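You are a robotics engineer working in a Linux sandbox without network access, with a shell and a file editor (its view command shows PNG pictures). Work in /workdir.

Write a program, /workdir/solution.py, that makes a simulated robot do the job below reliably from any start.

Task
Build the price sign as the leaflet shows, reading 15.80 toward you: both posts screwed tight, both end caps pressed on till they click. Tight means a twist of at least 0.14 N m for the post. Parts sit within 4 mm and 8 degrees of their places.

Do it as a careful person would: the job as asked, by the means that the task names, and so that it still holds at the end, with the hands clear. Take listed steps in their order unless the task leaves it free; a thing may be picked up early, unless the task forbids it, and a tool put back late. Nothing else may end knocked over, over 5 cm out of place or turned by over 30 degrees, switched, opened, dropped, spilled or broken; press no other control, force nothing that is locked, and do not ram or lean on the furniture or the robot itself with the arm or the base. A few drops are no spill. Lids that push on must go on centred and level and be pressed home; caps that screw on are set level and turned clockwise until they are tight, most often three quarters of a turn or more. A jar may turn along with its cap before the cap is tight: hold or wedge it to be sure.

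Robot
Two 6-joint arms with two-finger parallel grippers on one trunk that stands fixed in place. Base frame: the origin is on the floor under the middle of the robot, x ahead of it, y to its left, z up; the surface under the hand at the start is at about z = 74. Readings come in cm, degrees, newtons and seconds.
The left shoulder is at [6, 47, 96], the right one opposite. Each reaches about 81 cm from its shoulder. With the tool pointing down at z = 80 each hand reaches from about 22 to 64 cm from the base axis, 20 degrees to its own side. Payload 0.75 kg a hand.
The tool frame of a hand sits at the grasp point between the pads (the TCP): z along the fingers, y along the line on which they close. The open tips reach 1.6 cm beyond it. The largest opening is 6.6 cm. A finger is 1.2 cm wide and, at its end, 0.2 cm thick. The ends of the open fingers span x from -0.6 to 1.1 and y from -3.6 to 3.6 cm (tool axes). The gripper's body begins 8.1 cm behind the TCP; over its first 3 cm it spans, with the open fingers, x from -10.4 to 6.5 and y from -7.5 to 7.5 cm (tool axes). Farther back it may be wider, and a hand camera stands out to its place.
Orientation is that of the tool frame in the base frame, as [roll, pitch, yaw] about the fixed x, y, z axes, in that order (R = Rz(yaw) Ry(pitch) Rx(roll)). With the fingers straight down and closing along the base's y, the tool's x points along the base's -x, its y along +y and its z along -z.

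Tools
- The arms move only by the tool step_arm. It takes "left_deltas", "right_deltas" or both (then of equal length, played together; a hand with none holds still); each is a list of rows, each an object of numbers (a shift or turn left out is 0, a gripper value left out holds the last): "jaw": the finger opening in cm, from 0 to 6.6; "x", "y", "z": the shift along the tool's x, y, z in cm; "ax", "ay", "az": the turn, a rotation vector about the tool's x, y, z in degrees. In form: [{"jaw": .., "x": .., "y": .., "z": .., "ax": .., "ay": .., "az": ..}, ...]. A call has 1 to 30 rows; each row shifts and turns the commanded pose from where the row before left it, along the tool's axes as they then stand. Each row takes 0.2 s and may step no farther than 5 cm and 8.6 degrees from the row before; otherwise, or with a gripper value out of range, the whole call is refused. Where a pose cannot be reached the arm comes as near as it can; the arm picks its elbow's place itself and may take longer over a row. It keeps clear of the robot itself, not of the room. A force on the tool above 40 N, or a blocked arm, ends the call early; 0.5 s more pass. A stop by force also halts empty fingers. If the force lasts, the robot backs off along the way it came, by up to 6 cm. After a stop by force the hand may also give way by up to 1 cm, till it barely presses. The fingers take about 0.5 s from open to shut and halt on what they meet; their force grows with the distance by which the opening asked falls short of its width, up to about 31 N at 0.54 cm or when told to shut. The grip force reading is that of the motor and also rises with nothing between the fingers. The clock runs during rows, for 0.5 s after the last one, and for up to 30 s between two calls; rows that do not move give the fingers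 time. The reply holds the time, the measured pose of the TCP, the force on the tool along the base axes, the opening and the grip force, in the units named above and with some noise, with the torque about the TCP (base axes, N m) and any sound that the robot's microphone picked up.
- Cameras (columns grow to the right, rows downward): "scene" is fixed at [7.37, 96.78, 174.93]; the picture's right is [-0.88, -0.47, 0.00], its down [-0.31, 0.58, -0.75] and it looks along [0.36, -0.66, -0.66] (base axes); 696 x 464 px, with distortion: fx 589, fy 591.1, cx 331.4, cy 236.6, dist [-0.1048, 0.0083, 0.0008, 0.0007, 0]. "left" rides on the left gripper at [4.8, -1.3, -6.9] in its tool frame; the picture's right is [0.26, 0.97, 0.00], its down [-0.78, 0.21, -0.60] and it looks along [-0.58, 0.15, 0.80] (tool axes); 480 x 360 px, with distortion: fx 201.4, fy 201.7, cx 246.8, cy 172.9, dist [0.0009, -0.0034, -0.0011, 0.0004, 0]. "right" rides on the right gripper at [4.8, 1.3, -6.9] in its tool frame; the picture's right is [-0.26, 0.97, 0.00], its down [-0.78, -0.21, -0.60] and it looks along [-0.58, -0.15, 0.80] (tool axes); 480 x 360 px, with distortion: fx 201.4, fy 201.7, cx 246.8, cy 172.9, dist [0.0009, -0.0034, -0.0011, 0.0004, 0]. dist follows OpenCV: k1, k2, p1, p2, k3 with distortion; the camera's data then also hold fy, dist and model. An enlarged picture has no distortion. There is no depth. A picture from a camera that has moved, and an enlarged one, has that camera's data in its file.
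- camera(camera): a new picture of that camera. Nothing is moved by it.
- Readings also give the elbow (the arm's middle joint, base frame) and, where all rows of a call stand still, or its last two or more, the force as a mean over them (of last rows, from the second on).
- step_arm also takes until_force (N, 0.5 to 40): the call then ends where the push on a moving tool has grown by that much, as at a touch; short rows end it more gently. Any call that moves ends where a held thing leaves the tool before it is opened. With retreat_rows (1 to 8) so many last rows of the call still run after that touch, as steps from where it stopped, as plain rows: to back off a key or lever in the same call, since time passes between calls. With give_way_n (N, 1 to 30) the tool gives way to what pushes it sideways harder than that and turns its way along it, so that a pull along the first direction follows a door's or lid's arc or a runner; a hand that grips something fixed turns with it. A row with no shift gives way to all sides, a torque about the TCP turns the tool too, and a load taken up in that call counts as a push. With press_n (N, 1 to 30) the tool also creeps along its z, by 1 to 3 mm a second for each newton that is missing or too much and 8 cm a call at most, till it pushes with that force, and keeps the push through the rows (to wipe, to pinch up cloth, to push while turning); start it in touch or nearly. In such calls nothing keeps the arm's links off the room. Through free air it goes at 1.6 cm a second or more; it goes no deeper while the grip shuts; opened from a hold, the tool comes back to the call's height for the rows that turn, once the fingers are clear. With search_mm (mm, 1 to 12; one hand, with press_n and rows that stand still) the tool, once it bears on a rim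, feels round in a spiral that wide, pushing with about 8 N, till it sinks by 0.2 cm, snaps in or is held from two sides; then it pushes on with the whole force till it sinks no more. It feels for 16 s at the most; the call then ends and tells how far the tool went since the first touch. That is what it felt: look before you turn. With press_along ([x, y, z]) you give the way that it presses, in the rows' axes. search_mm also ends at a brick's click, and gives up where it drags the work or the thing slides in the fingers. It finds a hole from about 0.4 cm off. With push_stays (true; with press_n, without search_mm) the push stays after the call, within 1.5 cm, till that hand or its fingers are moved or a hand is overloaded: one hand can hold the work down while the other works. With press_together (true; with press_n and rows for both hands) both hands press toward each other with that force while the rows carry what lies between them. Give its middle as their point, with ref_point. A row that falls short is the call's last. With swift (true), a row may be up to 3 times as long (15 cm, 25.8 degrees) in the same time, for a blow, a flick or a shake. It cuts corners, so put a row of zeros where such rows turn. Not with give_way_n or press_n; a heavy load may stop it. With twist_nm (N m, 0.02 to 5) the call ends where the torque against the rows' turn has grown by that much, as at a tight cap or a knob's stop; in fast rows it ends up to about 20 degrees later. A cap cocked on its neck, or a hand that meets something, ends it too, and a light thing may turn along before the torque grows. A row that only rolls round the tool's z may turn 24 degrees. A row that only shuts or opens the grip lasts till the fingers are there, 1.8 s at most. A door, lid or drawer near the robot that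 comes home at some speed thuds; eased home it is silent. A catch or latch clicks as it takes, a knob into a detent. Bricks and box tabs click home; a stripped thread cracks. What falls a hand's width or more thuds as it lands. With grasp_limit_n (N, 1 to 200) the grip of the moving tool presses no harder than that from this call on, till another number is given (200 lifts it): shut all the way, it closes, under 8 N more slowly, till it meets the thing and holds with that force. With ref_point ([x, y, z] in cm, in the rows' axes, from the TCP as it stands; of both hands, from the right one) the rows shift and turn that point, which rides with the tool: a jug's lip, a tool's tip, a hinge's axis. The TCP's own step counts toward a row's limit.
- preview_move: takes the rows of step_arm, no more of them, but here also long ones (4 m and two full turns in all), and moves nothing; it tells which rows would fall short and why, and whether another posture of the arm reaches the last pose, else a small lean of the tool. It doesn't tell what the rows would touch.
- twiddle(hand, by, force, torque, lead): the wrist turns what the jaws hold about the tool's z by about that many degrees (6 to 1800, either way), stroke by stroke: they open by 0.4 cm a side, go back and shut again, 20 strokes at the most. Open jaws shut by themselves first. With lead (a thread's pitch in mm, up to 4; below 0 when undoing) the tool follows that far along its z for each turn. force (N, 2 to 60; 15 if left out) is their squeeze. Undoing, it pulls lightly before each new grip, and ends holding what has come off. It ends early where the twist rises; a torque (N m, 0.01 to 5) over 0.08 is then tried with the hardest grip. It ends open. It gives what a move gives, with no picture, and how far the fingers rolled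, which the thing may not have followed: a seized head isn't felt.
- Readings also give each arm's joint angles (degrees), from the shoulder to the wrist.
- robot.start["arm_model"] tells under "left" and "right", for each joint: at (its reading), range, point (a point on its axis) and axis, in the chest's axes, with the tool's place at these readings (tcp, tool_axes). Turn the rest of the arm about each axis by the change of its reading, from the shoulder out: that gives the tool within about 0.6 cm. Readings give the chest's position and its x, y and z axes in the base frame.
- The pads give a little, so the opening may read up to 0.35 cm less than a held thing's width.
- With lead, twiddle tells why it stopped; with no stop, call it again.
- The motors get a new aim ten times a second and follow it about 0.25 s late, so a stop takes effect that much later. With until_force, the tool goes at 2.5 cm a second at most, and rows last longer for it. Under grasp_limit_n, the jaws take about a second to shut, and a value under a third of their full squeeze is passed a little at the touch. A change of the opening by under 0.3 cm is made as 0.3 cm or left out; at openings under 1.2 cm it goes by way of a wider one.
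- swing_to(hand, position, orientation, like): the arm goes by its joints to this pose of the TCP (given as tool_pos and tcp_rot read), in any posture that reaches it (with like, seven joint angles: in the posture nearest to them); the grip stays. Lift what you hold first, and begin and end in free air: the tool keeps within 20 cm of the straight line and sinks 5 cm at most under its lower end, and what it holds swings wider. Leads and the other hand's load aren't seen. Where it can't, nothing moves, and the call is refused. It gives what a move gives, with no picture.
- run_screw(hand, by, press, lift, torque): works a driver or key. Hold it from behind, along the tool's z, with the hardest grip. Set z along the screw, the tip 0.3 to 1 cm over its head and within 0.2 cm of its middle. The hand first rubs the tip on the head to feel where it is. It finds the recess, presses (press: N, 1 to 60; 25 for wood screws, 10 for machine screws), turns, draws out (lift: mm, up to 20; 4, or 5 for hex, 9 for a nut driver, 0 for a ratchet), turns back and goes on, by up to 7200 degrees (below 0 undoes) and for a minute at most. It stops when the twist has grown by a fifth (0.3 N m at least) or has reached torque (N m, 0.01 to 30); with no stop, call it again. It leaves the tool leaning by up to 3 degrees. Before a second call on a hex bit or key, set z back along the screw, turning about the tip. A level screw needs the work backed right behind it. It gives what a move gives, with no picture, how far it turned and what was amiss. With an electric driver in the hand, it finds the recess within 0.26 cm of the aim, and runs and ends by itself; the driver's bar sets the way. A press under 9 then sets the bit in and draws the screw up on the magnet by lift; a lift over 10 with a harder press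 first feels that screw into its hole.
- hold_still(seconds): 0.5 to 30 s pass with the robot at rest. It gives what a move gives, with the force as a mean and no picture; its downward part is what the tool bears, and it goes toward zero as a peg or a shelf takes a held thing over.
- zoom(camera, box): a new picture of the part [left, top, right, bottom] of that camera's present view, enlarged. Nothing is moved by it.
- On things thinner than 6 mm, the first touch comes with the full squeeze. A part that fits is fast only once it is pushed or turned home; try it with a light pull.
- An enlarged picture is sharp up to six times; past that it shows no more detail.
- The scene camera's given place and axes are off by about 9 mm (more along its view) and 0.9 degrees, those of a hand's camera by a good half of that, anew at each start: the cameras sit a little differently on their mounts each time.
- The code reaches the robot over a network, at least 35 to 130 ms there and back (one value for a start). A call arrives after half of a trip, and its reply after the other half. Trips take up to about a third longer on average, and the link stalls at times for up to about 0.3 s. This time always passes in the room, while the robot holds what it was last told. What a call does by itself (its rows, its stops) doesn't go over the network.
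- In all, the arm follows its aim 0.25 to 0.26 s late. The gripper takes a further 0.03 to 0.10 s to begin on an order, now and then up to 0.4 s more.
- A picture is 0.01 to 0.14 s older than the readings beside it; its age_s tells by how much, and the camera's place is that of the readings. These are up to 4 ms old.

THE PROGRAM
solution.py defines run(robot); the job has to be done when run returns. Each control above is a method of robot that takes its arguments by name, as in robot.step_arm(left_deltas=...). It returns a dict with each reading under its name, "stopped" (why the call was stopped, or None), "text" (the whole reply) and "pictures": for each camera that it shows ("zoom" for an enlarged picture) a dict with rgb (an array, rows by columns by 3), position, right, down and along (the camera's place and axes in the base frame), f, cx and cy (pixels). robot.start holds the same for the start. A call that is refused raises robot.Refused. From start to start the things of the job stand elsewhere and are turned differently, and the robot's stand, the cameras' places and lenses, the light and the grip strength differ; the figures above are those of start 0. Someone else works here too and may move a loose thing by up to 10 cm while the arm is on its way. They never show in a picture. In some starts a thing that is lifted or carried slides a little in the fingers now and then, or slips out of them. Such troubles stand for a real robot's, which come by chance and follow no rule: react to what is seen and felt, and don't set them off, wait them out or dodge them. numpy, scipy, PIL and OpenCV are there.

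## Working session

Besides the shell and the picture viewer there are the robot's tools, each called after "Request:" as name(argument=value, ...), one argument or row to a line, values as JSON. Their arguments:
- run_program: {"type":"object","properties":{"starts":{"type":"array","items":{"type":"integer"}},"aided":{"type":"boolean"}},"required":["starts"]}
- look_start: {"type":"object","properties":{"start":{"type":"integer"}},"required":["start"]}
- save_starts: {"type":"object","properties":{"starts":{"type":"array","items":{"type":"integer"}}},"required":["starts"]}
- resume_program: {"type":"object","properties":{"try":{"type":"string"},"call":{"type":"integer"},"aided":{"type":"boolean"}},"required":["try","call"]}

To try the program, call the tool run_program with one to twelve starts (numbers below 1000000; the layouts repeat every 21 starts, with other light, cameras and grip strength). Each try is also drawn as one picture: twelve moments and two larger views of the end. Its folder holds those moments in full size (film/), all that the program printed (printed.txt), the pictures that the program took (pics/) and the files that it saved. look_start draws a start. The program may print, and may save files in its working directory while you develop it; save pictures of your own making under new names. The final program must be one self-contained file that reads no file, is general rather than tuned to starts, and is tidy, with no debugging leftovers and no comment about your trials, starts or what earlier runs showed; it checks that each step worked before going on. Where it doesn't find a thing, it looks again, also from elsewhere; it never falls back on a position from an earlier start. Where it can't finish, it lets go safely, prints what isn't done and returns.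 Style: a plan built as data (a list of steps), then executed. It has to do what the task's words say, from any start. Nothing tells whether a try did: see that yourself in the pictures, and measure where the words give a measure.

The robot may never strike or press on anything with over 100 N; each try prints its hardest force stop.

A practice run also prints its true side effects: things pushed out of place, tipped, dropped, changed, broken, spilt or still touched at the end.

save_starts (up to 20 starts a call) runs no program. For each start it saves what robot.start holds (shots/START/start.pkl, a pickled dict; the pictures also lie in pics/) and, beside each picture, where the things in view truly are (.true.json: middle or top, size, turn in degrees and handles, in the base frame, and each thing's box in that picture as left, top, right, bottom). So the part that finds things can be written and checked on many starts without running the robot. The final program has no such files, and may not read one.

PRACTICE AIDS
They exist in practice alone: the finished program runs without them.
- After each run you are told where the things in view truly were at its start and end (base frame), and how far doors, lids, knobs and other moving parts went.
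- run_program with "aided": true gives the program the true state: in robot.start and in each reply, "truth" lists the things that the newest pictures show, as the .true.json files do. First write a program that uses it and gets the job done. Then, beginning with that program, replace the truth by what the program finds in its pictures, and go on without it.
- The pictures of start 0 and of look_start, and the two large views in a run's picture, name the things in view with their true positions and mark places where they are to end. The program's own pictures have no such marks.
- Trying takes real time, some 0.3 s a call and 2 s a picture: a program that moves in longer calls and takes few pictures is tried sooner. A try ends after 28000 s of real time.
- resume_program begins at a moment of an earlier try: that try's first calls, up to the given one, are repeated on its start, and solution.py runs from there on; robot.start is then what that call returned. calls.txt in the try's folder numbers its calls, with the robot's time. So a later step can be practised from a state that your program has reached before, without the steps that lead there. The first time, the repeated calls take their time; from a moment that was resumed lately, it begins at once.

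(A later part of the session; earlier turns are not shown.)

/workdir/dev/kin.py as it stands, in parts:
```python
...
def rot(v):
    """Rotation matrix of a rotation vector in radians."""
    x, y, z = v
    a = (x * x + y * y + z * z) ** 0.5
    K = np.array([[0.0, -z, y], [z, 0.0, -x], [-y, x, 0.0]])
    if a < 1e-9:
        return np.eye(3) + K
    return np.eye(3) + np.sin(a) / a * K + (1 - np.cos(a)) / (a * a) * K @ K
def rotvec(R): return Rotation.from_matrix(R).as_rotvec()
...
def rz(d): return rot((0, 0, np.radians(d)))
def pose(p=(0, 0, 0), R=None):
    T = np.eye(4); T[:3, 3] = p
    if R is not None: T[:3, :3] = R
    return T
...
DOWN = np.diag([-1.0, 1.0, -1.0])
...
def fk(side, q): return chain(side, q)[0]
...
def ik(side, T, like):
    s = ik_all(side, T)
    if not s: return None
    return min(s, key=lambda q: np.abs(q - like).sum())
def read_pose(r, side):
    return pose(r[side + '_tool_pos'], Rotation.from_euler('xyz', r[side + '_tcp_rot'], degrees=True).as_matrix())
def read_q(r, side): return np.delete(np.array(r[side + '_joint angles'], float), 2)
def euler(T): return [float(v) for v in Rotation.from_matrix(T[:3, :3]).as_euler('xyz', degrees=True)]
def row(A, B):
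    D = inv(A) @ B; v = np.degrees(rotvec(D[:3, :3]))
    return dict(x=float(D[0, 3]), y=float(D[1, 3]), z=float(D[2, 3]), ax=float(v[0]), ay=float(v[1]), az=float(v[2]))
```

Request:
run_program(
  starts=[4,25,46],
  aided=true,
)

```text
start 4: the program ran to its end; ended at 127 s after 92 calls; force stops 0; side effects: none; picture: runs/007_start4/film.png
truly, at the start (base frame, cm): sign frame middle [42.3, -8.5, 79.5], turned -7.0 degrees; figure one tile middle [46.5, 31.9, 77.6], turned -90.0 degrees; figure five tile middle [53.5, 42.7, 77.6], turned -90.0 degrees; point tile middle [46.5, 37.3, 77.6], turned -90.0 degrees; figure eight tile middle [46.5, 48.1, 77.6], turned -90.0 degrees; figure zero tile middle [53.5, 48.1, 77.6], turned -90.0 degrees; top rail middle [46.8, -33.3, 75.4], turned -95.0 degrees; offer card middle [59.0, -20.0, 78.1], turned -90.0 degrees; post middle [41.8, 44.4, 75.2], turned -59.0 degrees; post middle [39.7, -21.4, 75.2], turned -103.0 degrees; end cap middle [43.7, 16.9, 75.1], turned -119.0 degrees; end cap middle [33.2, 16.2, 75.1], turned -36.0 degrees; sign base middle [55.0, 10.0, 75.2], turned -90.0 degrees; figure nine tile middle [53.5, 31.9, 77.6], turned -90.0 degrees; figure six tile middle [53.5, 37.3, 77.6], turned -90.0 degrees; figure three tile middle [46.5, 42.7, 77.6], turned -90.0 degrees
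truly, at the end (base frame, cm): sign frame middle [42.3, -8.5, 79.5], turned -7.0 degrees; figure one tile middle [46.5, 31.9, 77.6], turned -90.0 degrees; figure five tile middle [53.5, 42.7, 77.6], turned -90.0 degrees; point tile middle [46.5, 37.3, 77.6], turned -90.0 degrees; figure eight tile middle [46.5, 48.1, 77.6], turned -90.0 degrees; figure zero tile middle [53.5, 48.1, 77.6], turned -90.0 degrees; top rail middle [46.8, -33.3, 75.4], turned -95.0 degrees; offer card middle [59.0, -20.0, 78.1], turned -90.0 degrees; post middle [41.8, 44.4, 75.2], turned -59.0 degrees; post middle [39.7, -21.4, 75.2], turned -103.0 degrees; end cap middle [43.7, 16.9, 75.1], turned -119.0 degrees; end cap middle [33.2, 16.2, 75.1], turned -36.0 degrees; figure three tile middle [46.5, 42.7, 77.6], turned -90.0 degrees; figure six tile middle [53.5, 37.3, 77.6], turned -90.0 degrees; figure nine tile middle [53.5, 31.9, 77.6], turned -90.0 degrees; leaflet middle [70.1, 48.1, 87.3], turned -102.0 degrees
4] None
right [ 12.3   4.7 127.3 -10.2  27.8  24.8] ikdiff [ 0.03 -0.05 -0.03  0.05 -0.1   0.01] lag [-0.05 -1.9   0.04 -0.37  0.31  0.39] tau [ 0.78  0.53 -3.55 -0.   -2.07 -0.04] None
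right [ 12.1   4.6 127.7 -10.2  28.6  25.7] ikdiff [ 0.05 -0.01  0.07 -0.03 -0.04  0.11] lag [-0.16 -1.37 -0.09  0.08  0.06 -0.13] tau [-0.17  0.4  -1.87 -0.1  -1.34 -0.  ] None
right [ 12.9   4.8 126.6 -12.9  30.6  24.9] ikdiff [ 0.04 -0.1   0.05 -0.03 -0.01  0.13] lag [-0.02 -0.16 -0.75  0.42  0.11 -0.61] tau [-0.83  0.69  4.06  0.09  1.85  0.06] None
right [ 12.8   4.8 126.6 -13.   30.5  24.2] ikdiff [ 0.05 -0.   -0.02 -0.1  -0.03  0.25] lag [-0.19 -0.76  0.04  0.05 -0.09 -0.45] tau [ 0.61 -1.08 -2.26  0.14 -0.76  0.09] None
right [ 12.    6.5 127.2 -11.5  32.3  22. ] ikdiff [-0.01  0.02 -0.01  0.09  0.06 -0.03] lag [-0.17 -0.23  0.45 -0.16 -0.2   0.28] tau [ 0.74 -2.16 -2.41  0.06 -0.97  0.  ] None
right [ 12.    7.2 127.8 -11.7  32.1  21.9] ikdiff [-0.   -0.08  0.07 -0.02 -0.06  0.05] lag [ 0.1  -0.11  0.18 -0.21 -0.25 -0.03] tau [-0.13 -1.93 -1.85 -0.08 -0.19  0.06] None
right [ 11.6   7.1 129.   -9.8  33.1  20.6] ikdiff [-0.05 -0.05  0.    0.12 -0.01 -0.04] lag [-0.18 -1.71  0.28 -0.08 -0.01 -0.06] tau [ 0.58  0.69 -3.49 -0.02 -2.43 -0.02] None
right [ 11.6   6.6 129.  -10.   33.   21. ] ikdiff [-0.02  0.    0.03 -0.04 -0.03  0.07] lag [ 0.05 -1.66 -0.07 -0.13 -0.53  0.02] tau [ 0.11  1.54 -1.   -0.07 -0.86 -0.04] None
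right [ 12.3   7.4 130.4 -11.   31.9  19.1] ikdiff [ 0.03  0.02  0.01 -0.09 -0.01  0.13] lag [ 0.1  -0.17  0.43 -0.26 -0.6   0.24] tau [-0.03 -1.82 -1.85 -0.18 -0.21 -0.03] None
right [ 12.5   7.4 130.5 -11.7  32.   19.9] ikdiff [ 0.03  0.    0.02 -0.19 -0.04  0.21] lag [ 0.15 -0.73 -0.15  0.18 -0.15  0.04] tau [-0.14 -0.08 -1.51 -0.05 -0.58  0.03] None
right [ 13.2   6.7 131.3 -12.7  33.8  18.9] ikdiff [ 0.07 -0.01  0.02 -0.1  -0.02  0.2 ] lag [ 0.38 -1.74  0.3  -0.36  0.   -0.02] tau [-0.29  0.61 -3.68 -0.14 -2.46  0.12] None
right [ 13.3   6.6 132.2 -12.7  34.   19.3] ikdiff [-0.    0.03  0.07 -0.04 -0.06  0.09] lag [ 0.04 -1.23 -0.07  0.12  0.28  0.17] tau [ 0.66 -0.01 -3.03 -0.   -1.76 -0.01] None
right [ 13.7   5.7 130.8 -14.1  35.4  21.7] ikdiff [-0.07 -0.08  0.09 -0.03 -0.11 -0.02] lag [ 0.22 -1.64 -0.86 -0.12  0.4   0.14] tau [-0.51  2.86  2.15  0.11  0.08  0.06] None
right [ 13.9   4.9 130.4 -13.5  35.5  21.8] ikdiff [ 0.03 -0.07  0.03 -0.09  0.01  0.25] lag [ 0.1  -1.55 -0.72 -0.27 -0.3   0.13] tau [-0.31  3.15  2.66  0.    0.67 -0.04] None

start 25: the program ran to its end; ended at 133 s after 92 calls; force stops 0; side effects: none; picture: runs/007_start25/film.png
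truly, at the start (base frame, cm): sign frame middle [42.3, -8.5, 79.5], turned -7.0 degrees; figure one tile middle [46.5, 31.9, 77.6], turned -90.0 degrees; figure five tile middle [53.5, 42.7, 77.6], turned -90.0 degrees; point tile middle [46.5, 37.3, 77.6], turned -90.0 degrees; figure eight tile middle [46.5, 48.1, 77.6], turned -90.0 degrees; figure zero tile middle [53.5, 48.1, 77.6], turned -90.0 degrees; top rail middle [46.8, -33.3, 75.4], turned -95.0 degrees; offer card middle [59.0, -20.0, 78.1], turned -90.0 degrees; post middle [41.8, 44.4, 75.2], turned -59.0 degrees; post middle [39.7, -21.4, 75.2], turned -103.0 degrees; end cap middle [43.7, 16.9, 75.1], turned -119.0 degrees; end cap middle [33.2, 16.2, 75.1], turned -36.0 degrees; sign base middle [55.0, 10.0, 75.2], turned -90.0 degrees; figure nine tile middle [53.5, 31.9, 77.6], turned -90.0 degrees; figure six tile middle [53.5, 37.3, 77.6], turned -90.0 degrees; figure three tile middle [46.5, 42.7, 77.6], turned -90.0 degrees
truly, at the end (base frame, cm): sign frame middle [42.3, -8.5, 79.5], turned -7.0 degrees; figure one tile middle [46.5, 31.9, 77.6], turned -90.0 degrees; figure five tile middle [53.5, 42.7, 77.6], turned -90.0 degrees; figure eight tile middle [46.5, 48.1, 77.6], turned -90.0 degrees; figure zero tile middle [53.5, 48.1, 77.6], turned -90.0 degrees; top rail middle [46.8, -33.3, 75.4], turned -95.0 degrees; offer card middle [59.0, -20.0, 78.1], turned -90.0 degrees; post middle [41.8, 44.4, 75.2], turned -59.0 degrees; post middle [39.7, -21.4, 75.2], turned -103.0 degrees; end cap middle [43.7, 16.9, 75.1], turned -119.0 degrees; end cap middle [33.2, 16.2, 75.1], turned -36.0 degrees; figure three tile middle [46.5, 42.7, 77.6], turned -90.0 degrees; figure six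 tile middle [53.5, 37.3, 77.6], turned -90.0 degrees; figure nine tile middle [53.5, 31.9, 77.6], turned -90.0 degrees; leaflet middle [70.1, 48.1, 87.3], turned -102.0 degrees
7  0.05] None
right [ 13.5   4.8 124.5 -11.7  24.   25.6] ikdiff [-0.04 -0.03  0.04 -0.01 -0.04  0.01] lag [-0.   -1.66 -0.95  0.54 -0.25 -0.62] tau [-0.43  3.27  2.34  0.08  0.83  0.06] None
right [ 13.3   4.7 124.  -11.7  24.1  25.4] ikdiff [ 0.04 -0.06  0.   -0.1  -0.07  0.19] lag [-0.2  -1.87 -0.76  0.32  0.08 -0.25] tau [0.08 3.48 2.85 0.18 0.55 0.04] None
right [ 13.6   2.5 124.3 -10.5  25.2  26.4] ikdiff [ 0.   -0.02  0.03 -0.15 -0.06  0.31] lag [ 0.14 -1.96  0.14  0.27 -0.02 -0.18] tau [-0.07  1.03 -3.13 -0.26 -2.07 -0.11] None
right [ 13.6   2.1 124.7 -10.7  24.9  26.1] ikdiff [-0.   -0.02  0.06 -0.05 -0.07  0.15] lag [-0.03 -1.94  0.12  0.05 -0.22 -0.43] tau [ 0.31  0.72 -3.48 -0.02 -1.89  0.03] None
right [ 13.3   0.1 124.1  -9.1  27.1  27.1] ikdiff [ 0.   -0.01 -0.02 -0.03 -0.07  0.11] lag [-0.38 -1.98 -0.53  0.52 -0.16 -0.26] tau [ 0.3   3.56  2.8   0.03  0.48 -0.1 ] None
right [ 13.2   0.1 124.   -8.7  27.2  26.3] ikdiff [ 0.08 -0.06  0.07 -0.26 -0.1   0.3 ] lag [-0.09 -1.22 -0.19 -0.11  0.31 -0.2 ] tau [ 0.69  0.38 -1.95  0.03 -1.36 -0.05] None
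right [ 12.5   0.5 123.1  -7.3  28.6  28. ] ikdiff [ 0.08  0.    0.08 -0.13 -0.11  0.12] lag [-0.38 -0.09 -0.77  0.34  0.01 -0.57] tau [ 0.28  0.43  3.55  0.1   1.6  -0.06] None
right [ 12.5   0.5 122.7  -6.8  29.1  27.1] ikdiff [ 0.05  0.02  0.   -0.12  0.02  0.19] lag [-0.18 -0.69 -0.68  0.12 -0.26 -0.39] tau [ 0.75  0.82  1.87  0.15  1.03 -0.06] None
right [ 13.    1.8 123.1  -8.1  27.8  24.6] ikdiff [-0.02 -0.04 -0.05  0.08  0.06 -0.05] lag [ 0.42 -0.05 -0.03 -0.79 -0.25  0.42] tau [-0.1  -2.25 -2.25  0.07 -0.43  0.14] None
right [ 13.4   1.8 123.6  -9.   27.8  25.2] ikdiff [-0.03 -0.03 -0.02 -0.05 -0.03  0.05] lag [ 0.23 -0.39  0.16 -0.32 -0.47  0.19] tau [-0.56 -1.67 -2.39 -0.13 -0.61  0.06] None
right [ 14.3   3.2 125.3 -10.4  26.2  23.2] ikdiff [ 0.01  0.   -0.    0.12 -0.06 -0.18] lag [ 0.09 -0.08  0.11 -0.13 -0.2   0.16] tau [-0.03 -1.87 -1.82 -0.12 -0.55 -0.03] None
right [ 14.1   3.6 126.   -9.2  26.2  23.1] ikdiff [ 0.06  0.04  0.   -0.13 -0.07  0.25] lag [-0.04  0.08  0.03 -0.39  0.19  0.28] tau [ 0.43 -1.75 -1.79  0.02 -0.76  0.  ] None
right [ 15.1   5.  127.3 -11.9  24.6  24.8] ikdiff [-0.04 -0.05 -0.03  0.03 -0.02 -0.03] lag [ 0.23  0.14 -0.1  -0.05 -0.11  0.02] tau [-0.55 -2.15 -2.17 -0.1  -0.37  0.08] None
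right [ 15.2   5.5 127.6 -12.6  24.4  24.5] ikdiff [ 0.04  0.09 -0.02 -0.07  0.    0.07] lag [ 0.2   0.07  0.02  0.09 -0.32 -0.1 ] tau [-0.98 -1.9  -1.86 -0.2  -0.22  0.06] None

start 46: the program ran to its end; ended at 135 s after 92 calls; force stops 0; side effects: none; picture: runs/007_start46/film.png
truly, at the start (base frame, cm): sign frame middle [42.3, -8.5, 79.5], turned -7.0 degrees; figure one tile middle [46.5, 31.9, 77.6], turned -90.0 degrees; figure five tile middle [53.5, 42.7, 77.6], turned -90.0 degrees; point tile middle [46.5, 37.3, 77.6], turned -90.0 degrees; figure eight tile middle [46.5, 48.1, 77.6], turned -90.0 degrees; figure zero tile middle [53.5, 48.1, 77.6], turned -90.0 degrees; top rail middle [46.8, -33.3, 75.4], turned -95.0 degrees; offer card middle [59.0, -20.0, 78.1], turned -90.0 degrees; post middle [41.8, 44.4, 75.2], turned -59.0 degrees; post middle [39.7, -21.4, 75.2], turned -103.0 degrees; end cap middle [43.7, 16.9, 75.1], turned -119.0 degrees; end cap middle [33.2, 16.2, 75.1], turned -36.0 degrees; sign base middle [55.0, 10.0, 75.2], turned -90.0 degrees; figure nine tile middle [53.5, 31.9, 77.6], turned -90.0 degrees; figure six tile middle [53.5, 37.3, 77.6], turned -90.0 degrees; figure three tile middle [46.5, 42.7, 77.6], turned -90.0 degrees
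truly, at the end (base frame, cm): sign frame middle [42.3, -8.5, 79.5], turned -7.0 degrees; figure one tile middle [46.5, 31.9, 77.6], turned -90.0 degrees; figure five tile middle [53.5, 42.7, 77.6], turned -90.0 degrees; point tile middle [46.5, 37.3, 77.6], turned -90.0 degrees; figure eight tile middle [46.5, 48.1, 77.6], turned -90.0 degrees; figure zero tile middle [53.5, 48.1, 77.6], turned -90.0 degrees; top rail middle [46.8, -33.3, 75.4], turned -95.0 degrees; offer card middle [59.0, -20.0, 78.1], turned -90.0 degrees; post middle [41.8, 44.4, 75.2], turned -59.0 degrees; post middle [39.7, -21.4, 75.2], turned -103.0 degrees; end cap middle [43.7, 16.9, 75.1], turned -119.0 degrees; end cap middle [33.2, 16.2, 75.1], turned -36.0 degrees; figure three tile middle [46.5, 42.7, 77.6], turned -90.0 degrees; figure six tile middle [53.5, 37.3, 77.6], turned -90.0 degrees; figure nine tile middle [53.5, 31.9, 77.6], turned -90.0 degrees; leaflet middle [70.1, 48.1, 87.3], turned -102.0 degrees
6] None
right [ 13.8   4.4 124.4 -14.3  24.1  25.3] ikdiff [ 0.02 -0.03  0.06  0.03 -0.03  0.06] lag [-0.19 -1.81 -0.9   0.34 -0.23 -0.39] tau [-0.22  3.32  2.59  0.1   0.8   0.01] None
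right [ 13.8   3.7 124.4 -14.1  24.3  25.4] ikdiff [ 0.06 -0.01  0.02 -0.21 -0.12  0.31] lag [-0.44 -1.75 -0.46  0.06  0.08 -0.38] tau [ 0.29  2.68  0.33  0.12 -0.64  0.02] None
right [ 12.8   3.8 125.3 -16.1  26.   26.6] ikdiff [ 0.04  0.    0.01 -0.11 -0.05  0.22] lag [-0.25 -0.25  0.38 -0.2  -0.08  0.21] tau [-0.04 -2.08 -1.56 -0.07 -0.58  0.02] None
right [ 12.8   4.4 125.3 -16.2  25.9  27. ] ikdiff [ 0.01 -0.05  0.05 -0.09 -0.13  0.1 ] lag [ 0.02 -0.19 -0.08 -0.67 -0.52  0.58] tau [ 0.39 -0.98  0.51  0.02  0.68 -0.07] None
right [ 12.5   4.2 123.4 -19.2  27.2  26.8] ikdiff [-0.03 -0.   -0.02 -0.15  0.01  0.19] lag [-0.14 -1.77 -0.49  0.22 -0.15 -0.42] tau [-0.    2.3   0.36  0.1  -0.15  0.04] None
right [ 12.4   3.8 123.4 -19.   27.4  26.5] ikdiff [ 0.    0.04 -0.02 -0.16  0.05  0.21] lag [-0.32 -1.75 -0.1   0.52  0.16 -0.62] tau [ 0.73  0.6  -3.62 -0.11 -2.02 -0.  ] None
right [ 12.8   2.5 125.1 -21.5  25.6  25. ] ikdiff [ 0.   -0.05  0.06  0.05 -0.02 -0.  ] lag [ 0.03 -1.75 -0.06  0.43 -0.29 -0.83] tau [ 0.02  0.84 -3.34 -0.13 -1.61  0.09] None
right [ 12.8   2.5 125.9 -22.1  24.7  25. ] ikdiff [ 0.02 -0.07 -0.03  0.   -0.05  0.04] lag [-0.16 -1.17 -0.12  0.63  0.06 -0.55] tau [ 0.02 -0.42 -3.17 -0.18 -1.25  0.03] None
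right [ 13.5   1.1 124.5 -23.5  24.   26.3] ikdiff [-0.01 -0.02  0.01  0.12 -0.09 -0.07] lag [ 0.29 -1.92 -0.5  -0.17 -0.31  0.28] tau [ 0.02  3.4   2.37  0.11  0.71 -0.06] None
right [ 13.4   0.7 124.  -22.5  24.   26.3] ikdiff [-0.01  0.02  0.05 -0.18 -0.11  0.25] lag [ 0.04 -1.97 -0.58 -0.19  0.02  0.34] tau [-0.1   2.7   1.68  0.17  0.26  0.05] None
right [ 14.1  -0.6 124.4 -20.1  22.4  24. ] ikdiff [ 0.01  0.05  0.03 -0.09 -0.    0.12] lag [ 0.46 -1.84  0.29 -0.68 -0.26  0.75] tau [ 0.18  0.83 -3.2  -0.19 -1.49 -0.04] None
right [ 14.1  -1.1 125.3 -21.5  22.2  24.9] ikdiff [-0.03 -0.07  0.02  0.03 -0.13 -0.06] lag [ 0.33 -1.7   0.08 -0.11 -0.38  0.46] tau [-0.01  0.56 -3.48 -0.14 -1.59  0.06] None
right [ 15.   -2.7 123.8 -22.1  19.9  26.1] ikdiff [ 0.01 -0.08  0.07 -0.02 -0.07  0.01] lag [ 0.22 -1.58 -0.79 -0.53 -0.45  0.6 ] tau [-0.69  3.66  2.92  0.13  1.18  0.06] None
right [ 15.2  -2.8 123.8 -22.9  20.   26.1] ikdiff [-0.03  0.01  0.01 -0.19 -0.09  0.14] lag [ 0.23 -1.24 -0.25 -0.03 -0.18  0.07] tau [-0.55  1.77  0.2  -0.04 -0.31  0.01] None
```

```bash
cd /workdir; ls runs; head -20 runs/007_start4/printed.txt; python3 -c "import matplotlib; print(matplotlib.__version__)"
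```

```text
002_start1
003_start0
004_start7
005_start4
006_start4
007_start25
007_start4
007_start46
left [43.2 12.6 97.8  0.  72.2 43.2] ikdiff [-0.02 -0.04  0.04 -0.   -0.12  0.05] lag [-0.23 -2.37  0.42  0.   -0.53 -0.3 ] tau [ 0.   -0.69 -5.25  0.07 -2.99  0.07] None
left [43.5 10.3 99.8 -2.2 69.5 41.6] ikdiff [-0.02  0.03 -0.03 -0.04 -0.02  0.07] lag [ 0.   -1.97 -0.05  0.   -0.2  -0.33] tau [-0.03 -0.42 -5.36  0.04 -3.18  0.05] None
left [ 43.3  10.2 100.2  -2.3  69.4  41.7] ikdiff [-0.    0.02  0.08 -0.03 -0.1   0.04] lag [-0.08 -1.5  -0.11 -0.36  0.34  0.22] tau [ 0.35 -0.34 -4.13  0.17 -2.87 -0.03] None
left [44.1 10.7 99.8 -0.7 68.9 42.9] ikdiff [ 0.01 -0.04  0.03 -0.03  0.02  0.07] lag [ 0.23 -0.23 -0.7   0.12 -0.35  0.07] tau [-0.3   1.11  4.93 -0.24  3.23 -0.05] None
left [44.4 11.2 99.8 -0.7 69.1 43. ] ikdiff [ 0.02 -0.03 -0.03 -0.06  0.08  0.19] lag [ 0.24 -0.27  0.01 -0.31 -0.1   0.15] tau [-0.52 -0.56  1.51 -0.1   0.98  0.05] None
left [ 43.9  11.2 101.5   0.3  67.3  45. ] ikdiff [ 0.01 -0.07  0.05  0.01 -0.12 -0.01] lag [-0.01 -1.23  0.21  0.12 -0.24  0.31] tau [ 0.1  -1.48 -4.1  -0.06 -1.79 -0.06] None
left [ 43.7  11.2 102.3   0.7  67.2  45.6] ikdiff [-0.   -0.06  0.07  0.   -0.08  0.12] lag [-0.09 -1.64 -0.13  0.08  0.36  0.23] tau [ 0.47 -0.91 -4.57  0.15 -2.66 -0.05] None
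left [ 44.5  10.2 103.   -0.6  68.5  47. ] ikdiff [ 0.02 -0.02  0.04 -0.03 -0.07  0.05] lag [ 0.11 -2.31  0.23 -0.05  0.29  0.23] tau [-0.01 -0.06 -4.57  0.07 -3.44  0.01] None
left [ 44.8   9.5 103.   -1.   68.5  47.5] ikdiff [-0.02 -0.03  0.01 -0.02  0.06  0.06] lag [ 0.14 -2.23 -0.07 -0.21 -0.25  0.34] tau [-0.27  0.96 -2.37 -0.08 -2.03 -0.01] None
left [ 44.3   7.2 102.4  -2.2  67.5  45.8] ikdiff [-0.07 -0.02 -0.04 -0.02  0.08  0.01] lag [-0.1  -2.24 -0.77 -0.1  -0.28 -0.16] tau [0.25 2.87 2.48 0.31 0.49 0.02] None
left [ 43.9   6.6 102.4  -2.4  67.3  45.1] ikdiff [ 0.07  0.03 -0.07 -0.08 -0.02  0.12] lag [-0.08 -2.07 -0.14 -0.2  -0.38 -0.04] tau [ 0.35  1.01 -2.32  0.22 -1.74  0.03] None
left [ 44.4   5.6 101.6  -0.9  65.9  46.1] ikdiff [-0.03  0.04 -0.05 -0.08  0.08  0.11] lag [ 0.3  -2.37 -0.43 -0.1  -0.62  0.46] tau [-0.32  3.26  2.61 -0.3   0.46 -0.07] None
left [ 44.5   5.6 101.6  -1.6  65.2  47.2] ikdiff [-0.04 -0.06  0.02  0.01 -0.01  0.07] lag [-0.08 -1.65  0.04 -0.13 -0.31 -0.1 ] tau [ 0.15 -0.38 -3.7   0.1  -2.01  0.01] None
left [ 43.7   3.8 103.9   0.3  66.3  49.4] ikdiff [ 0.06 -0.06  0.   -0.07 -0.06  0.12] lag [-0.12 -1.92 -0.    0.07  0.35 -0.07] tau [ 0.15 -0.19 -4.85 -0.02 -3.5  -0.09] None
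left [ 43.5   3.4 104.2   0.2  67.   49.6] ikdiff [ 0.   -0.03  0.1  -0.07 -0.07  0.03] lag [-0.05 -2.   -0.09 -0.38  0.2   0.47] tau [ 0.52  0.52 -3.25  0.41 -2.74  0.06] None
left [ 45.3  29.6  79.2  20.9  56.3 125.7] ikdiff [-0.01 -0.02  0.08 -0.15 -0.02  0.13] lag [ 0.18 -0.22 -0.94  0.26 -0.51  0.26] tau [ 1.09  0.84  5.03 -0.48  3.71 -0.09] None
left [ 45.8  29.7  79.9  18.9  56.9 124.5] ikdiff [ 0.03 -0.   -0.07 -0.13  0.09  0.16] lag [ 0.19 -1.63  0.19 -0.13  0.1  -0.09] tau [-0.41 -0.8  -4.03  0.51 -2.93  0.09] None
left [ 46.1  29.7  80.   19.1  57.2 124.9] ikdiff [ 0.05 -0.04 -0.05 -0.03  0.04  0.06] lag [ 0.18 -2.3  -0.41  0.24  0.27  0.15] tau [-0.58  1.66 -1.17 -0.19 -1.7  -0.06] None
left [ 47.2  29.6  78.3  17.5  56.  123.4] ikdiff [-0.01  0.06 -0.04  0.02  0.03  0.12] lag [ 0.25 -0.93 -0.95 -0.33 -0.18 -0.1 ] tau [ 0.72  1.89  4.63 -0.19  3.    0.05] None
left [ 47.7  29.7  78.2  17.5  55.3 123.5] ikdiff [-0.04 -0.04 -0.   -0.02  0.05  0.15] lag [ 0.12 -0.56 -0.51  0.04 -0.01  0.11] tau [ 0.08  0.85  3.74 -0.37  2.25 -0.01] NoneTraceback (most recent call last):
  File "<string>", line 1, in <module>
    import matplotlib; print(matplotlib.__version__)
    ^^^^^^^^^^^^^^^^^
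ModuleNotFoundError: No module named 'matplotlib'
```

```bash
cd /workdir; cat > dev/t_fric.py << 'EOF'
import pickle, numpy as np, sys
sys.path.insert(0,'/workdir/dev')
from kin import *
np.set_printoptions(precision=2,suppress=True,linewidth=200)
for run in ('007_start4','007_start25','007_start46'):
    log=pickle.load(open(f'runs/{run}/log.pkl','rb'))
    for b in range(6):
        L=log[b*15:(b+1)*15]
        qc=np.array([l[1] for l in L]);q=np.array([l[3] for l in L])
        dq=np.diff(q,axis=0);lag=(qc-q)[1:]
        s=''
        for j in range(6):
            up=dq[:,j]>0.4;dn=dq[:,j]<-0.4
            s+=' | %5.2f(%.2f) %5.2f(%.2f)'%(lag[up,j].mean(),lag[up,j].std(),lag[dn,j].mean(),lag[dn,j].std()) if up.any() and dn.any() else ' |'+' '*24
        print(L[0][0][0],np.round(q.mean(0)[1:3]),s)
EOF
python3 dev/t_fric.py
```

```text
l [  9. 102.]  |  0.17(0.06) -0.08(0.05) | -0.25(0.02) -2.16(0.16) |  0.03(0.14) -0.63(0.14) |  0.05(0.09) -0.07(0.05) |  0.28(0.06) -0.33(0.15) |  0.18(0.19) -0.17(0.12)
l [29. 77.]  |                         |                         |  0.08(0.09) -0.84(0.13) |                         |  0.18(0.17) -0.26(0.25) |  0.14(0.24) -0.15(0.21)
l [  1. 127.]  |  0.05(0.13) -0.05(0.08) |  0.19(0.00) -1.83(0.15) |  0.21(0.13) -0.76(0.20) |  0.05(0.36) -0.14(0.16) | -0.03(0.08) -0.39(0.14) |  0.11(0.30)  0.13(0.00)
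r [15. 96.]  |  0.15(0.02) -0.17(0.09) |                         | -0.01(0.13) -0.79(0.05) |  0.18(0.14) -0.10(0.11) |  0.32(0.12) -0.18(0.00) |  0.28(0.15) -0.06(0.14)
r [30. 79.]  |  0.14(0.07) -0.19(0.01) | -0.53(0.00) -2.51(0.08) |  0.08(0.16) -0.75(0.23) |  0.33(0.17)  0.10(0.15) |  0.05(0.23) -0.14(0.10) |  0.02(0.22) -0.32(0.10)
r [  6. 129.]  |  0.15(0.17) -0.13(0.06) | -0.17(0.05) -1.70(0.12) |  0.19(0.20) -0.78(0.06) | -0.22(0.11) -0.03(0.29) |  0.10(0.19) -0.60(0.00) |  0.09(0.17) -0.10(0.33)
l [ 9. 97.]  |  0.23(0.00) -0.13(0.16) | -0.06(0.06) -2.11(0.08) | -0.02(0.08) -0.91(0.12) |  0.27(0.16) -0.17(0.11) |  0.20(0.19) -0.14(0.03) |  0.27(0.06) -0.11(0.24)
l [32. 77.]  |  0.14(0.02) -0.13(0.05) |                         |  0.05(0.12) -0.78(0.27) |  0.34(0.06) -0.01(0.10) |  0.15(0.19) -0.24(0.25) |  0.03(0.08) -0.14(0.20)
l [  6. 130.]  |  0.11(0.05) -0.23(0.14) |  0.02(0.17) -1.75(0.13) |  0.04(0.13) -1.08(0.05) |  0.07(0.41) -0.06(0.15) |  0.35(0.16) -0.31(0.16) | -0.06(0.19) -0.30(0.51)
r [ 11. 100.]  |  0.15(0.12) -0.18(0.10) | -0.16(0.05) -2.10(0.00) |  0.08(0.13) -0.52(0.11) |  0.23(0.08) -0.04(0.06) |  0.21(0.15) -0.33(0.00) |  0.06(0.11) -0.17(0.11)
r [30. 77.]  |  0.13(0.07) -0.14(0.04) | -0.34(0.01) -2.97(0.10) | -0.12(0.25) -0.51(0.35) |  0.28(0.23) -0.06(0.14) |  0.05(0.00) -0.16(0.20) |  0.21(0.10) -0.13(0.21)
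r [  3. 125.]  |  0.25(0.14) -0.38(0.00) |  0.01(0.09) -1.87(0.15) |  0.06(0.09) -0.74(0.14) |  0.23(0.31) -0.24(0.30) | -0.11(0.11) -0.20(0.06) | -0.24(0.29) -0.09(0.33)
l [ 8. 98.]  |  0.24(0.14) -0.08(0.10) |                         |  0.09(0.20) -0.80(0.21) |  0.16(0.20) -0.16(0.20) |  0.27(0.13) -0.19(0.24) |  0.07(0.10) -0.12(0.19)
l [33. 77.]  |  0.13(0.09) -0.06(0.00) |                         | -0.04(0.36) -0.71(0.24) |  0.19(0.20)  0.02(0.15) | -0.09(0.03) -0.25(0.32) |  0.16(0.18) -0.36(0.39)
l [  1. 133.]  | -0.11(0.05) -0.18(0.14) |                         |  0.13(0.15) -0.93(0.00) |  0.20(0.10)  0.03(0.31) |  0.27(0.13) -0.20(0.08) | -0.10(0.33) -0.35(0.40)
r [11. 98.]  |  0.11(0.03) -0.21(0.11) | -0.16(0.10) -1.97(0.00) |  0.40(0.15) -0.72(0.12) |  0.15(0.09) -0.07(0.14) |  0.09(0.19) -0.22(0.13) |  0.26(0.13) -0.34(0.18)
r [31. 80.]  |  0.20(0.15) -0.07(0.09) | -0.17(0.11) -2.70(0.03) | -0.02(0.32) -0.61(0.15) |  0.31(0.18)  0.06(0.13) |  0.12(0.17) -0.23(0.23) |  0.25(0.24) -0.10(0.30)
r [  2. 125.]  |  0.20(0.24) -0.25(0.00) | -0.19(0.00) -1.76(0.10) |  0.07(0.19) -0.65(0.16) | -0.43(0.25)  0.06(0.34) | -0.12(0.03) -0.25(0.15) |  0.23(0.34) -0.04(0.79)
```

```bash
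cd /workdir; cat > dev/arm0.py << 'EOF'
from kin import *
import pickle
def band(q):
    s2, s3 = np.sin(np.radians(q[1] + 11)), np.sin(np.radians(q[1] + q[2]))
    lo = np.array([-0.15, -(0.5 + 1.9 * s2 + 1.0 * s3), -0.77, -0.1, -0.24, -0.16])
    hi = np.array([0.15, 0.5 - 0.55 * s2 - 0.5 * s3, 0.07, 0.15, 0.18, 0.15])
    return lo, hi
class Arm:
    def __init__(s, robot, side):
        s.robot, s.side = robot, side
        s.read(robot.start); s.qc = s.q.copy()
    def read(s, r):
        s.r = r; s.T = read_pose(r, s.side); q = read_q(r, s.side)
        q2 = ik(s.side, s.T, q); s.q = q if q2 is None or np.abs(q2-q).max()>1 else q2
    def send(s, qcs, jaw=None, **kw):
        rows = []; A = fk(s.side, s.qc)
        for q in qcs:
            B = fk(s.side, q); rows.append(row(A, B)); A = B
        if jaw is not None: rows[0]['jaw'] = jaw
        for i in range(0, len(rows), 30):
            r = s.robot.step_arm(**{s.side + '_deltas': rows[i:i + 30]}, **kw); s.read(r)
            if r['stopped']:
                s.qc = s.q.copy(); return r
        s.qc = qcs[-1].copy(); return r
    def follow(s, qs, **kw):
        out = []; prev = s.q; lag = s.qc - s.q
        for q in qs:
            lo, hi = band(q); d = q - prev
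            lag = np.where(d > 0.01, hi, np.where(d < -0.01, lo, lag)); out.append(q + lag); prev = q
        return s.send(out, **kw)
    def to_q(s, q, step=3.0, **kw):
        n = 1
        while True:
            qs = [s.q + (q - s.q) * (i + 1) / n for i in range(n)]
            Ts = [fk(s.side, x) for x in [s.q] + qs]
            if all(np.linalg.norm(a[:3, 3] - b[:3, 3]) < step and np.linalg.norm(rotvec(a[:3, :3].T @ b[:3, :3])) < np.radians(5.5) for a, b in zip(Ts, Ts[1:])): break
            n += 1 + n // 5
        return s.follow(qs, **kw)
    def to(s, T, **kw): return s.to_q(ik(s.side, T, s.q), **kw)
    def line(s, T, step=1.5, **kw):
        d = T[:3, 3] - s.T[:3, 3]; w = rotvec(T[:3, :3] @ s.T[:3, :3].T)
        n = int(max(np.linalg.norm(d) / step, np.degrees(np.linalg.norm(w)) / 5)) + 1
        qs = []; q = s.q
        for i in range(n):
            f = (i + 1) / n; q = ik(s.side, pose(s.T[:3, 3] + f * d, rot(w * f) @ s.T[:3, :3]), q); qs.append(q)
        return s.follow(qs, **kw)
    def nudge(s, q, gain=1.0):
        e = q - s.q; lo, hi = band(q); lag = s.qc - s.q
        m = np.array([0.12, 0.2, 0.2, 0.1, 0.15, 0.1])
        tol = np.array([0.015, 0.02, 0.03, 0.06, 0.06, 0.1])
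        lag2 = np.where(e > tol, np.maximum(lag, hi - m), np.where(e < -tol, np.minimum(lag, lo + m), lag))
        return s.send([s.q + lag2 + np.where(np.abs(e) > tol, gain * e, 0)])
    def jaw(s, w, **kw):
        r = s.robot.step_arm(**{s.side + '_deltas': [{'jaw': w}]}, **kw); s.read(r); return r
class Rec:
    def __init__(s, robot): s.robot = robot; s.log = []; s.last = robot.start
    def shot(s, cam, box=None, tag='', arm=None):
        if box is None: box = [0, 0, 696, 464] if cam == 'scene' else [0, 0, 480, 360]
        r = s.robot.zoom(camera=cam, box=[float(b) for b in box])
        d = dict(r['pictures']['zoom']); d.update(cam=cam, tag=tag, truth=r.get('truth'))
        if arm is not None: d.update(q=arm.q.copy(), qc=arm.qc.copy(), tool=arm.T.copy(), jaw=arm.r[arm.side + '_gripper_width'], side=arm.side)
        s.log.append(d); return d
    def at(s, P, half, tag=''):
        c = s.robot.start['pictures']['scene']; d = np.array(P) - c['position']
        z = d @ c['along']; x, y = d @ c['right'] / z, d @ c['down'] / z
        k = 1 + c['dist'][0] * (x * x + y * y)
        u, v = c['cx'] + c['f'] * x * k, c['cy'] + c['fy'] * y * k; h = max(half * c['f'] / z, 39)
        return s.shot('scene', [max(u - 1.5 * h, 0), max(v - h, 0), min(u + 1.5 * h, 696), min(v + h, 464)], tag)
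    def save(s): pickle.dump(s.log, open('rec.pkl', 'wb'))
EOF
cat > solution.py << 'EOF'
import sys, pickle; sys.path.insert(0,'/workdir/dev')
from arm0 import *
np.set_printoptions(precision=2,suppress=True,linewidth=200)
def run(robot):
    out=open('log.txt','w')
    rng=np.random.default_rng(1)
    L,R=Arm(robot,'left'),Arm(robot,'right'); rec=Rec(robot)
    tr={}
    for t in robot.start['truth']: tr.setdefault(t['name'],[]).append(t)
    # settle test
    L.to(pose((38,12,95),rz(90)@DOWN))
    for k in range(6):
        T=pose(np.array((38,12,95))+rng.normal(size=3)*(1 if k<3 else 0.15),rz(90)@DOWN); q=ik('left',T,L.q)
        L.line(T); s=''
        for i in range(6):
            s+=' %s'%((L.T[:3,3]-T[:3,3])*10).round(1); L.nudge(q)
        print(s,(L.q-q),file=out)
    L.to_q(np.array([-85,-20,110,0,90,0.])); R.to_q(np.array([-85,-20,110,0,90,0.]))
    rec.shot('scene',tag='all')
    card=np.array(tr['offer card'][0]['centre']); base=card+[-4,30,-3]
    rec.at(base,12,'base'); rec.at(base+[0,8,0],5,'base');rec.at(base+[0,-8,0],5,'base')
    rec.at(base+[-5,30,2],12,'rack'); rec.at(base+[-5,25,2],5,'rack');rec.at(base+[-5,35,2],5,'rack')
    rec.at(card,10,'card')
    for n in ('sign frame','top rail'):
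        t=tr[n][0]; c=np.array(t['centre']); a=rz(t['yaw'])[:,0]
        rec.at(c,15,n); rec.at(c+9*a,5,n); rec.at(c-9*a,5,n)
    for n in ('post','end cap'):
        for t in tr[n]: rec.at(t['centre'],5,n)
    rec.save()
EOF
```

```text
(no output)
```

Request:
run_program(
  starts=[6,15,7],
  aided=true,
)

```text
start 6: the program ran to its end; ended at 55 s after 65 calls; force stops 0; side effects: none; picture: runs/008_start6/film.png
truly, at the start (base frame, cm): sign frame middle [36.2, -11.3, 79.5], turned -63.0 degrees; figure one tile middle [56.5, 31.9, 77.6], turned -90.0 degrees; figure five tile middle [63.5, 42.7, 77.6], turned -90.0 degrees; point tile middle [56.5, 37.3, 77.6], turned -90.0 degrees; figure eight tile middle [56.5, 48.1, 77.6], turned -90.0 degrees; figure zero tile middle [63.5, 48.1, 77.6], turned -90.0 degrees; top rail middle [54.5, -20.3, 75.4], turned -73.0 degrees; offer card middle [69.0, -20.0, 78.1], turned -90.0 degrees; post middle [41.7, 24.6, 75.2], turned -158.0 degrees; post middle [53.9, 6.7, 75.2], turned 122.0 degrees; end cap middle [49.6, 21.3, 75.1], turned -98.0 degrees; end cap middle [42.2, 9.3, 75.1], turned -180.0 degrees
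truly, at the end (base frame, cm): sign frame middle [36.2, -11.3, 79.5], turned -63.0 degrees; figure one tile middle [56.5, 31.9, 77.6], turned -90.0 degrees; figure five tile middle [63.5, 42.7, 77.6], turned -90.0 degrees; point tile middle [56.5, 37.3, 77.6], turned -90.0 degrees; figure eight tile middle [56.5, 48.1, 77.6], turned -90.0 degrees; figure zero tile middle [63.5, 48.1, 77.6], turned -90.0 degrees; top rail middle [54.5, -20.3, 75.4], turned -73.0 degrees; offer card middle [69.0, -20.0, 78.1], turned -90.0 degrees; post middle [41.7, 24.6, 75.2], turned -158.0 degrees; post middle [53.9, 6.7, 75.2], turned 122.0 degrees; end cap middle [49.6, 21.3, 75.1], turned -98.0 degrees; end cap middle [42.2, 9.3, 75.1], turned -180.0 degrees

start 15: the program ran to its end; ended at 61 s after 65 calls; force stops 0; side effects: none; picture: runs/008_start15/film.png
truly, at the start (base frame, cm): sign frame middle [38.1, -23.9, 79.5], turned -103.0 degrees; figure one tile middle [46.5, 31.9, 77.6], turned -90.0 degrees; figure five tile middle [53.5, 42.7, 77.6], turned -90.0 degrees; point tile middle [46.5, 37.3, 77.6], turned -90.0 degrees; figure eight tile middle [46.5, 48.1, 77.6], turned -90.0 degrees; figure zero tile middle [53.5, 48.1, 77.6], turned -90.0 degrees; top rail middle [46.8, -20.6, 75.4], turned -92.0 degrees; offer card middle [59.0, -20.0, 78.1], turned -90.0 degrees; post middle [69.8, 12.6, 75.2], turned 42.0 degrees; post middle [35.1, 5.6, 75.2], turned 10.0 degrees; end cap middle [40.4, 18.8, 75.1], turned 157.0 degrees; end cap middle [36.7, 10.9, 75.1], turned -16.0 degrees; sign base middle [55.0, 10.0, 75.2], turned -90.0 degrees
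truly, at the end (base frame, cm): sign frame middle [38.1, -23.9, 79.5], turned -103.0 degrees; figure one tile middle [46.5, 31.9, 77.6], turned -90.0 degrees; figure five tile middle [53.5, 42.7, 77.6], turned -90.0 degrees; point tile middle [46.5, 37.3, 77.6], turned -90.0 degrees; figure eight tile middle [46.5, 48.1, 77.6], turned -90.0 degrees; figure zero tile middle [53.5, 48.1, 77.6], turned -90.0 degrees; top rail middle [46.8, -20.6, 75.4], turned -92.0 degrees; offer card middle [59.0, -20.0, 78.1], turned -90.0 degrees; post middle [69.8, 12.6, 75.2], turned 42.0 degrees; post middle [35.1, 5.6, 75.2], turned 10.0 degrees; end cap middle [40.4, 18.8, 75.1], turned 157.0 degrees; end cap middle [36.7, 10.9, 75.1], turned -16.0 degrees

start 7: the program ran to its end; ended at 56 s after 65 calls; force stops 0; side effects: none; picture: runs/008_start7/film.png
truly, at the start (base frame, cm): sign frame middle [35.1, -20.7, 79.5], turned 130.0 degrees; figure one tile middle [51.5, 31.9, 77.6], turned -90.0 degrees; figure five tile middle [58.5, 42.7, 77.6], turned -90.0 degrees; point tile middle [51.5, 37.3, 77.6], turned -90.0 degrees; figure eight tile middle [51.5, 48.1, 77.6], turned -90.0 degrees; figure zero tile middle [58.5, 48.1, 77.6], turned -90.0 degrees; top rail middle [56.9, -25.5, 75.4], turned -84.0 degrees; offer card middle [64.0, -20.0, 78.1], turned -90.0 degrees; post middle [37.0, 34.6, 75.2], turned 116.0 degrees; post middle [47.5, -1.2, 75.2], turned -25.0 degrees; end cap middle [71.4, 23.7, 75.1], turned -52.0 degrees; end cap middle [47.1, 14.2, 75.1], turned 52.0 degrees; figure nine tile middle [58.5, 31.9, 77.6], turned -90.0 degrees; sign base middle [60.0, 10.0, 75.2], turned -90.0 degrees; figure three tile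 middle [51.5, 42.7, 77.6], turned -90.0 degrees
truly, at the end (base frame, cm): sign frame middle [35.1, -20.7, 79.5], turned 130.0 degrees; figure one tile middle [51.5, 31.9, 77.6], turned -90.0 degrees; figure five tile middle [58.5, 42.7, 77.6], turned -90.0 degrees; point tile middle [51.5, 37.3, 77.6], turned -90.0 degrees; figure eight tile middle [51.5, 48.1, 77.6], turned -90.0 degrees; figure zero tile middle [58.5, 48.1, 77.6], turned -90.0 degrees; top rail middle [56.9, -25.5, 75.4], turned -84.0 degrees; offer card middle [64.0, -20.0, 78.1], turned -90.0 degrees; post middle [37.0, 34.6, 75.2], turned 116.0 degrees; post middle [47.5, -1.2, 75.2], turned -25.0 degrees; end cap middle [71.4, 23.7, 75.1], turned -52.0 degrees; end cap middle [47.1, 14.2, 75.1], turned 52.0 degrees
```

```bash
cd /workdir; cat runs/008_start*/log.txt
```

```text
 [ 0.3 -1.4 -0.6] [0.4 0.4 7. ] [1.2 0.6 7.8] [ 0.8 -0.6  4.2] [-0.7  0.4 -2. ] [-0.9 -0.   4.6] [ 0.09 -0.92 -0.05 -0.03 -0.17 -0.  ]
 [ 1.  -0.8 10.1] [-0.8 -0.9  8.9] [-1.1 -0.3  1.4] [ 0.8 -0.5 -0.9] [0.3 0.6 6. ] [0.6 0.8 7.3] [-0.08 -0.24 -0.05  0.13 -0.01 -0.01]
 [ 0.6 -0.1  9.4] [1.6 0.2 2.2] [ 1.4 -0.   0.2] [-0.4 -0.8  6.4] [-0.1 -0.   7.1] [-0.4  0.2  2.5] [-0.04  0.24 -0.25  0.22  0.08  0.02]
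 [ 0.2 -0.6  9.5] [ 1.1 -1.5  2.7] [ 0.8 -0.5 -0.1] [1.  0.7 5.8] [-0.3  0.4  6.9] [ 0.1 -0.   3.4] [-0.04  0.12 -0.17  0.14  0.04 -0.17]
 [1.  0.1 8.9] [ 0.5 -0.1  9.5] [-0.5 -1.3  1.3] [-2.  -0.7 -0.9] [-0.2  0.4  6.7] [ 0.7 -0.3  7.2] [-0.07 -0.13 -0.27  0.06  0.04 -0.08]
 [ 1.  -1.2  5.3] [ 1.4 -1.1  3.7] [0.6 0.  2.3] [0.3 0.4 0.9] [ 1.2 -0.4  7.8] [ 0.8 -0.6  7.9] [ 0.11 -0.17 -0.06 -0.08  0.02  0.12]
 [ 1.3 -0.6  2.1] [0.5 1.1 1.8] [-0.5  0.4  1.7] [-0.3 -0.1  1.6] [-0.5 -0.4  1.1] [ 0.7 -0.   1. ] [-0.05  0.02  0.02 -0.43 -0.02  0.24]
 [ 2.2 -1.4  9. ] [-1.  -0.5  5.6] [-0.6 -0.9  3. ] [ 0.7 -0.2  0.9] [ 0.9 -0.2  0.7] [ 0.3  0.3 -0.8] [ 0.05 -0.57 -0.3  -0.12 -0.04  0.18]
 [ 0.5 -0.8  9.8] [ 0.2 -0.5  2.3] [ 0.2 -0.4 -0. ] [0.5 0.5 3.8] [ 0.4 -0.4  3.1] [ 0.2 -0.4  3.6] [ 0.09 -0.29 -0.17  0.27  0.03 -0.27]
 [ 0.4 -0.6  9.7] [ 2.  -0.   2.2] [ 0.5 -0.6 -0.8] [-0.2  0.3  4. ] [ 0.6 -0.8  4.6] [ 1.3 -1.7  5.8] [ 0.05 -0.3  -0.13 -0.16  0.01  0.09]
 [ 0.8 -1.5  2.6] [-0.3 -1.4  0.9] [-0.7  0.1  0.9] [ 0.5 -0.6  2.3] [ 1.2 -1.1  2.4] [ 0.6 -0.7  2. ] [-0.01 -0.11  0.06 -0.07  0.13 -0.  ]
 [-0.6 -0.6  2.6] [ 0.5 -0.4  2.7] [ 0.3 -0.6  2.7] [-0.1 -0.4  1.1] [ 0.  -0.4  0.8] [ 0.3 -0.8  4.1] [ 0.01 -0.48 -0.35 -0.18 -0.01 -0.05]
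 [ 1.1 -3.2  3.6] [0.4 0.4 1. ] [ 0.2  2.1 -0.5] [ 0.7 -1.4  2.6] [ 1.7 -2.   2.7] [-0.9 -0.5 -0.5] [ 0.02  0.03 -0.26  0.07  0.16 -0.1 ]
 [ 2.2 -1.1 10.1] [-0.6 -0.7  5.9] [ 0.4 -1.6  2.3] [0.4 0.3 0.1] [ 0.8 -0.7  5.9] [-0.1 -0.6  6.5] [ 0.02 -0.36  0.03  0.12 -0.1   0.2 ]
 [ 1.  -0.9  9.1] [ 2.3 -1.5  3.9] [1.3 0.4 0.8] [-0.9  0.4 -1.3] [-0.2 -0.4 -0.2] [ 0.4 -0.3  6.6] [-0.08 -0.66 -0.29 -0.12 -0.11  0.14]
 [ 0.4 -0.9  9.5] [-0.6 -0.4 -0.8] [ 1.  -0.4  7.7] [-0.1 -0.8  7.2] [-0.1 -0.3  2.3] [ 1.2 -0.7  0.3] [-0.04 -0.38 -0.5   0.04  0.25 -0.04]
 [ 1.1 -2.1  5.9] [-0.9 -1.4  2.3] [ 0.5 -1.8  2.5] [ 1.1 -1.3  2.5] [ 0.6 -0.3  1. ] [ 0.   0.6 -0.5] [-0.07 -0.61  0.04  0.2   0.21 -0.11]
 [ 1.7 -1.4  9.4] [ 3.2 -0.9  3.3] [ 0.4 -1.2 -0.3] [-1.4 -0.5  6.5] [-1.   0.2  7.1] [ 0.9 -1.2  2.2] [-0.04  0.   -0.32 -0.03 -0.39 -0.03]
```

```bash
cd /workdir; cat > solution.py << 'EOF'
import sys, pickle; sys.path.insert(0,'/workdir/dev')
from arm0 import *
np.set_printoptions(precision=2,suppress=True,linewidth=200,floatmode='fixed',sign=' ')
def run(robot):
    out=open('log.txt','w')
    L=Arm(robot,'left')
    T=pose((38,12,95),rz(90)@DOWN)
    r=robot.swing_to(hand='left',position=list(T[:3,3]),orientation=euler(T)); L.read(r); L.qc=ik('left',T,L.q)
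    q0=L.qc.copy()
    def show():
        W=np.r_[np.array(L.r['left_ft_force']),np.array(L.r['left_torque'])*100]
        print('cmd',L.qc-q0,'q',L.q-q0,'tau',jac('left',L.q).T@W/100,file=out)
    show()
    st=np.array([0.05,0.2,0.1,0.1,0.1,0.1])
    for sgn,n in ((1,14),(-1,18),(1,14)):
        for k in range(n):
            L.send([L.qc+sgn*st]); show()
        for k in range(2):
            L.send([L.qc]*4); show()
EOF
```

```text
(no output)
```

Request:
run_program(
  starts=[6],
)

```text
start 6: the program ran to its end; ended at 45 s after 53 calls; force stops 0; side effects: none; picture: runs/009_start6/film.png
truly, at the start (base frame, cm): sign frame middle [36.2, -11.3, 79.5], turned -63.0 degrees; figure one tile middle [56.5, 31.9, 77.6], turned -90.0 degrees; figure five tile middle [63.5, 42.7, 77.6], turned -90.0 degrees; point tile middle [56.5, 37.3, 77.6], turned -90.0 degrees; figure eight tile middle [56.5, 48.1, 77.6], turned -90.0 degrees; figure zero tile middle [63.5, 48.1, 77.6], turned -90.0 degrees; top rail middle [54.5, -20.3, 75.4], turned -73.0 degrees; offer card middle [69.0, -20.0, 78.1], turned -90.0 degrees; post middle [41.7, 24.6, 75.2], turned -158.0 degrees; post middle [53.9, 6.7, 75.2], turned 122.0 degrees; end cap middle [49.6, 21.3, 75.1], turned -98.0 degrees; end cap middle [42.2, 9.3, 75.1], turned -180.0 degrees
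truly, at the end (base frame, cm): sign frame middle [36.2, -11.3, 79.5], turned -63.0 degrees; figure one tile middle [56.5, 31.9, 77.6], turned -90.0 degrees; figure five tile middle [63.5, 42.7, 77.6], turned -90.0 degrees; point tile middle [56.5, 37.3, 77.6], turned -90.0 degrees; figure eight tile middle [56.5, 48.1, 77.6], turned -90.0 degrees; figure zero tile middle [63.5, 48.1, 77.6], turned -90.0 degrees; top rail middle [54.5, -20.3, 75.4], turned -73.0 degrees; offer card middle [69.0, -20.0, 78.1], turned -90.0 degrees; post middle [41.7, 24.6, 75.2], turned -158.0 degrees; post middle [53.9, 6.7, 75.2], turned 122.0 degrees; end cap middle [49.6, 21.3, 75.1], turned -98.0 degrees; end cap middle [42.2, 9.3, 75.1], turned -180.0 degrees; sign base middle [65.0, 10.0, 75.2], turned -90.0 degrees; figure nine tile middle [63.5, 31.9, 77.6], turned -90.0 degrees; figure three tile middle [56.5, 42.7, 77.6], turned -90.0 degrees; figure six tile middle [63.5, 37.3, 77.6], turned -90.0 degrees
```

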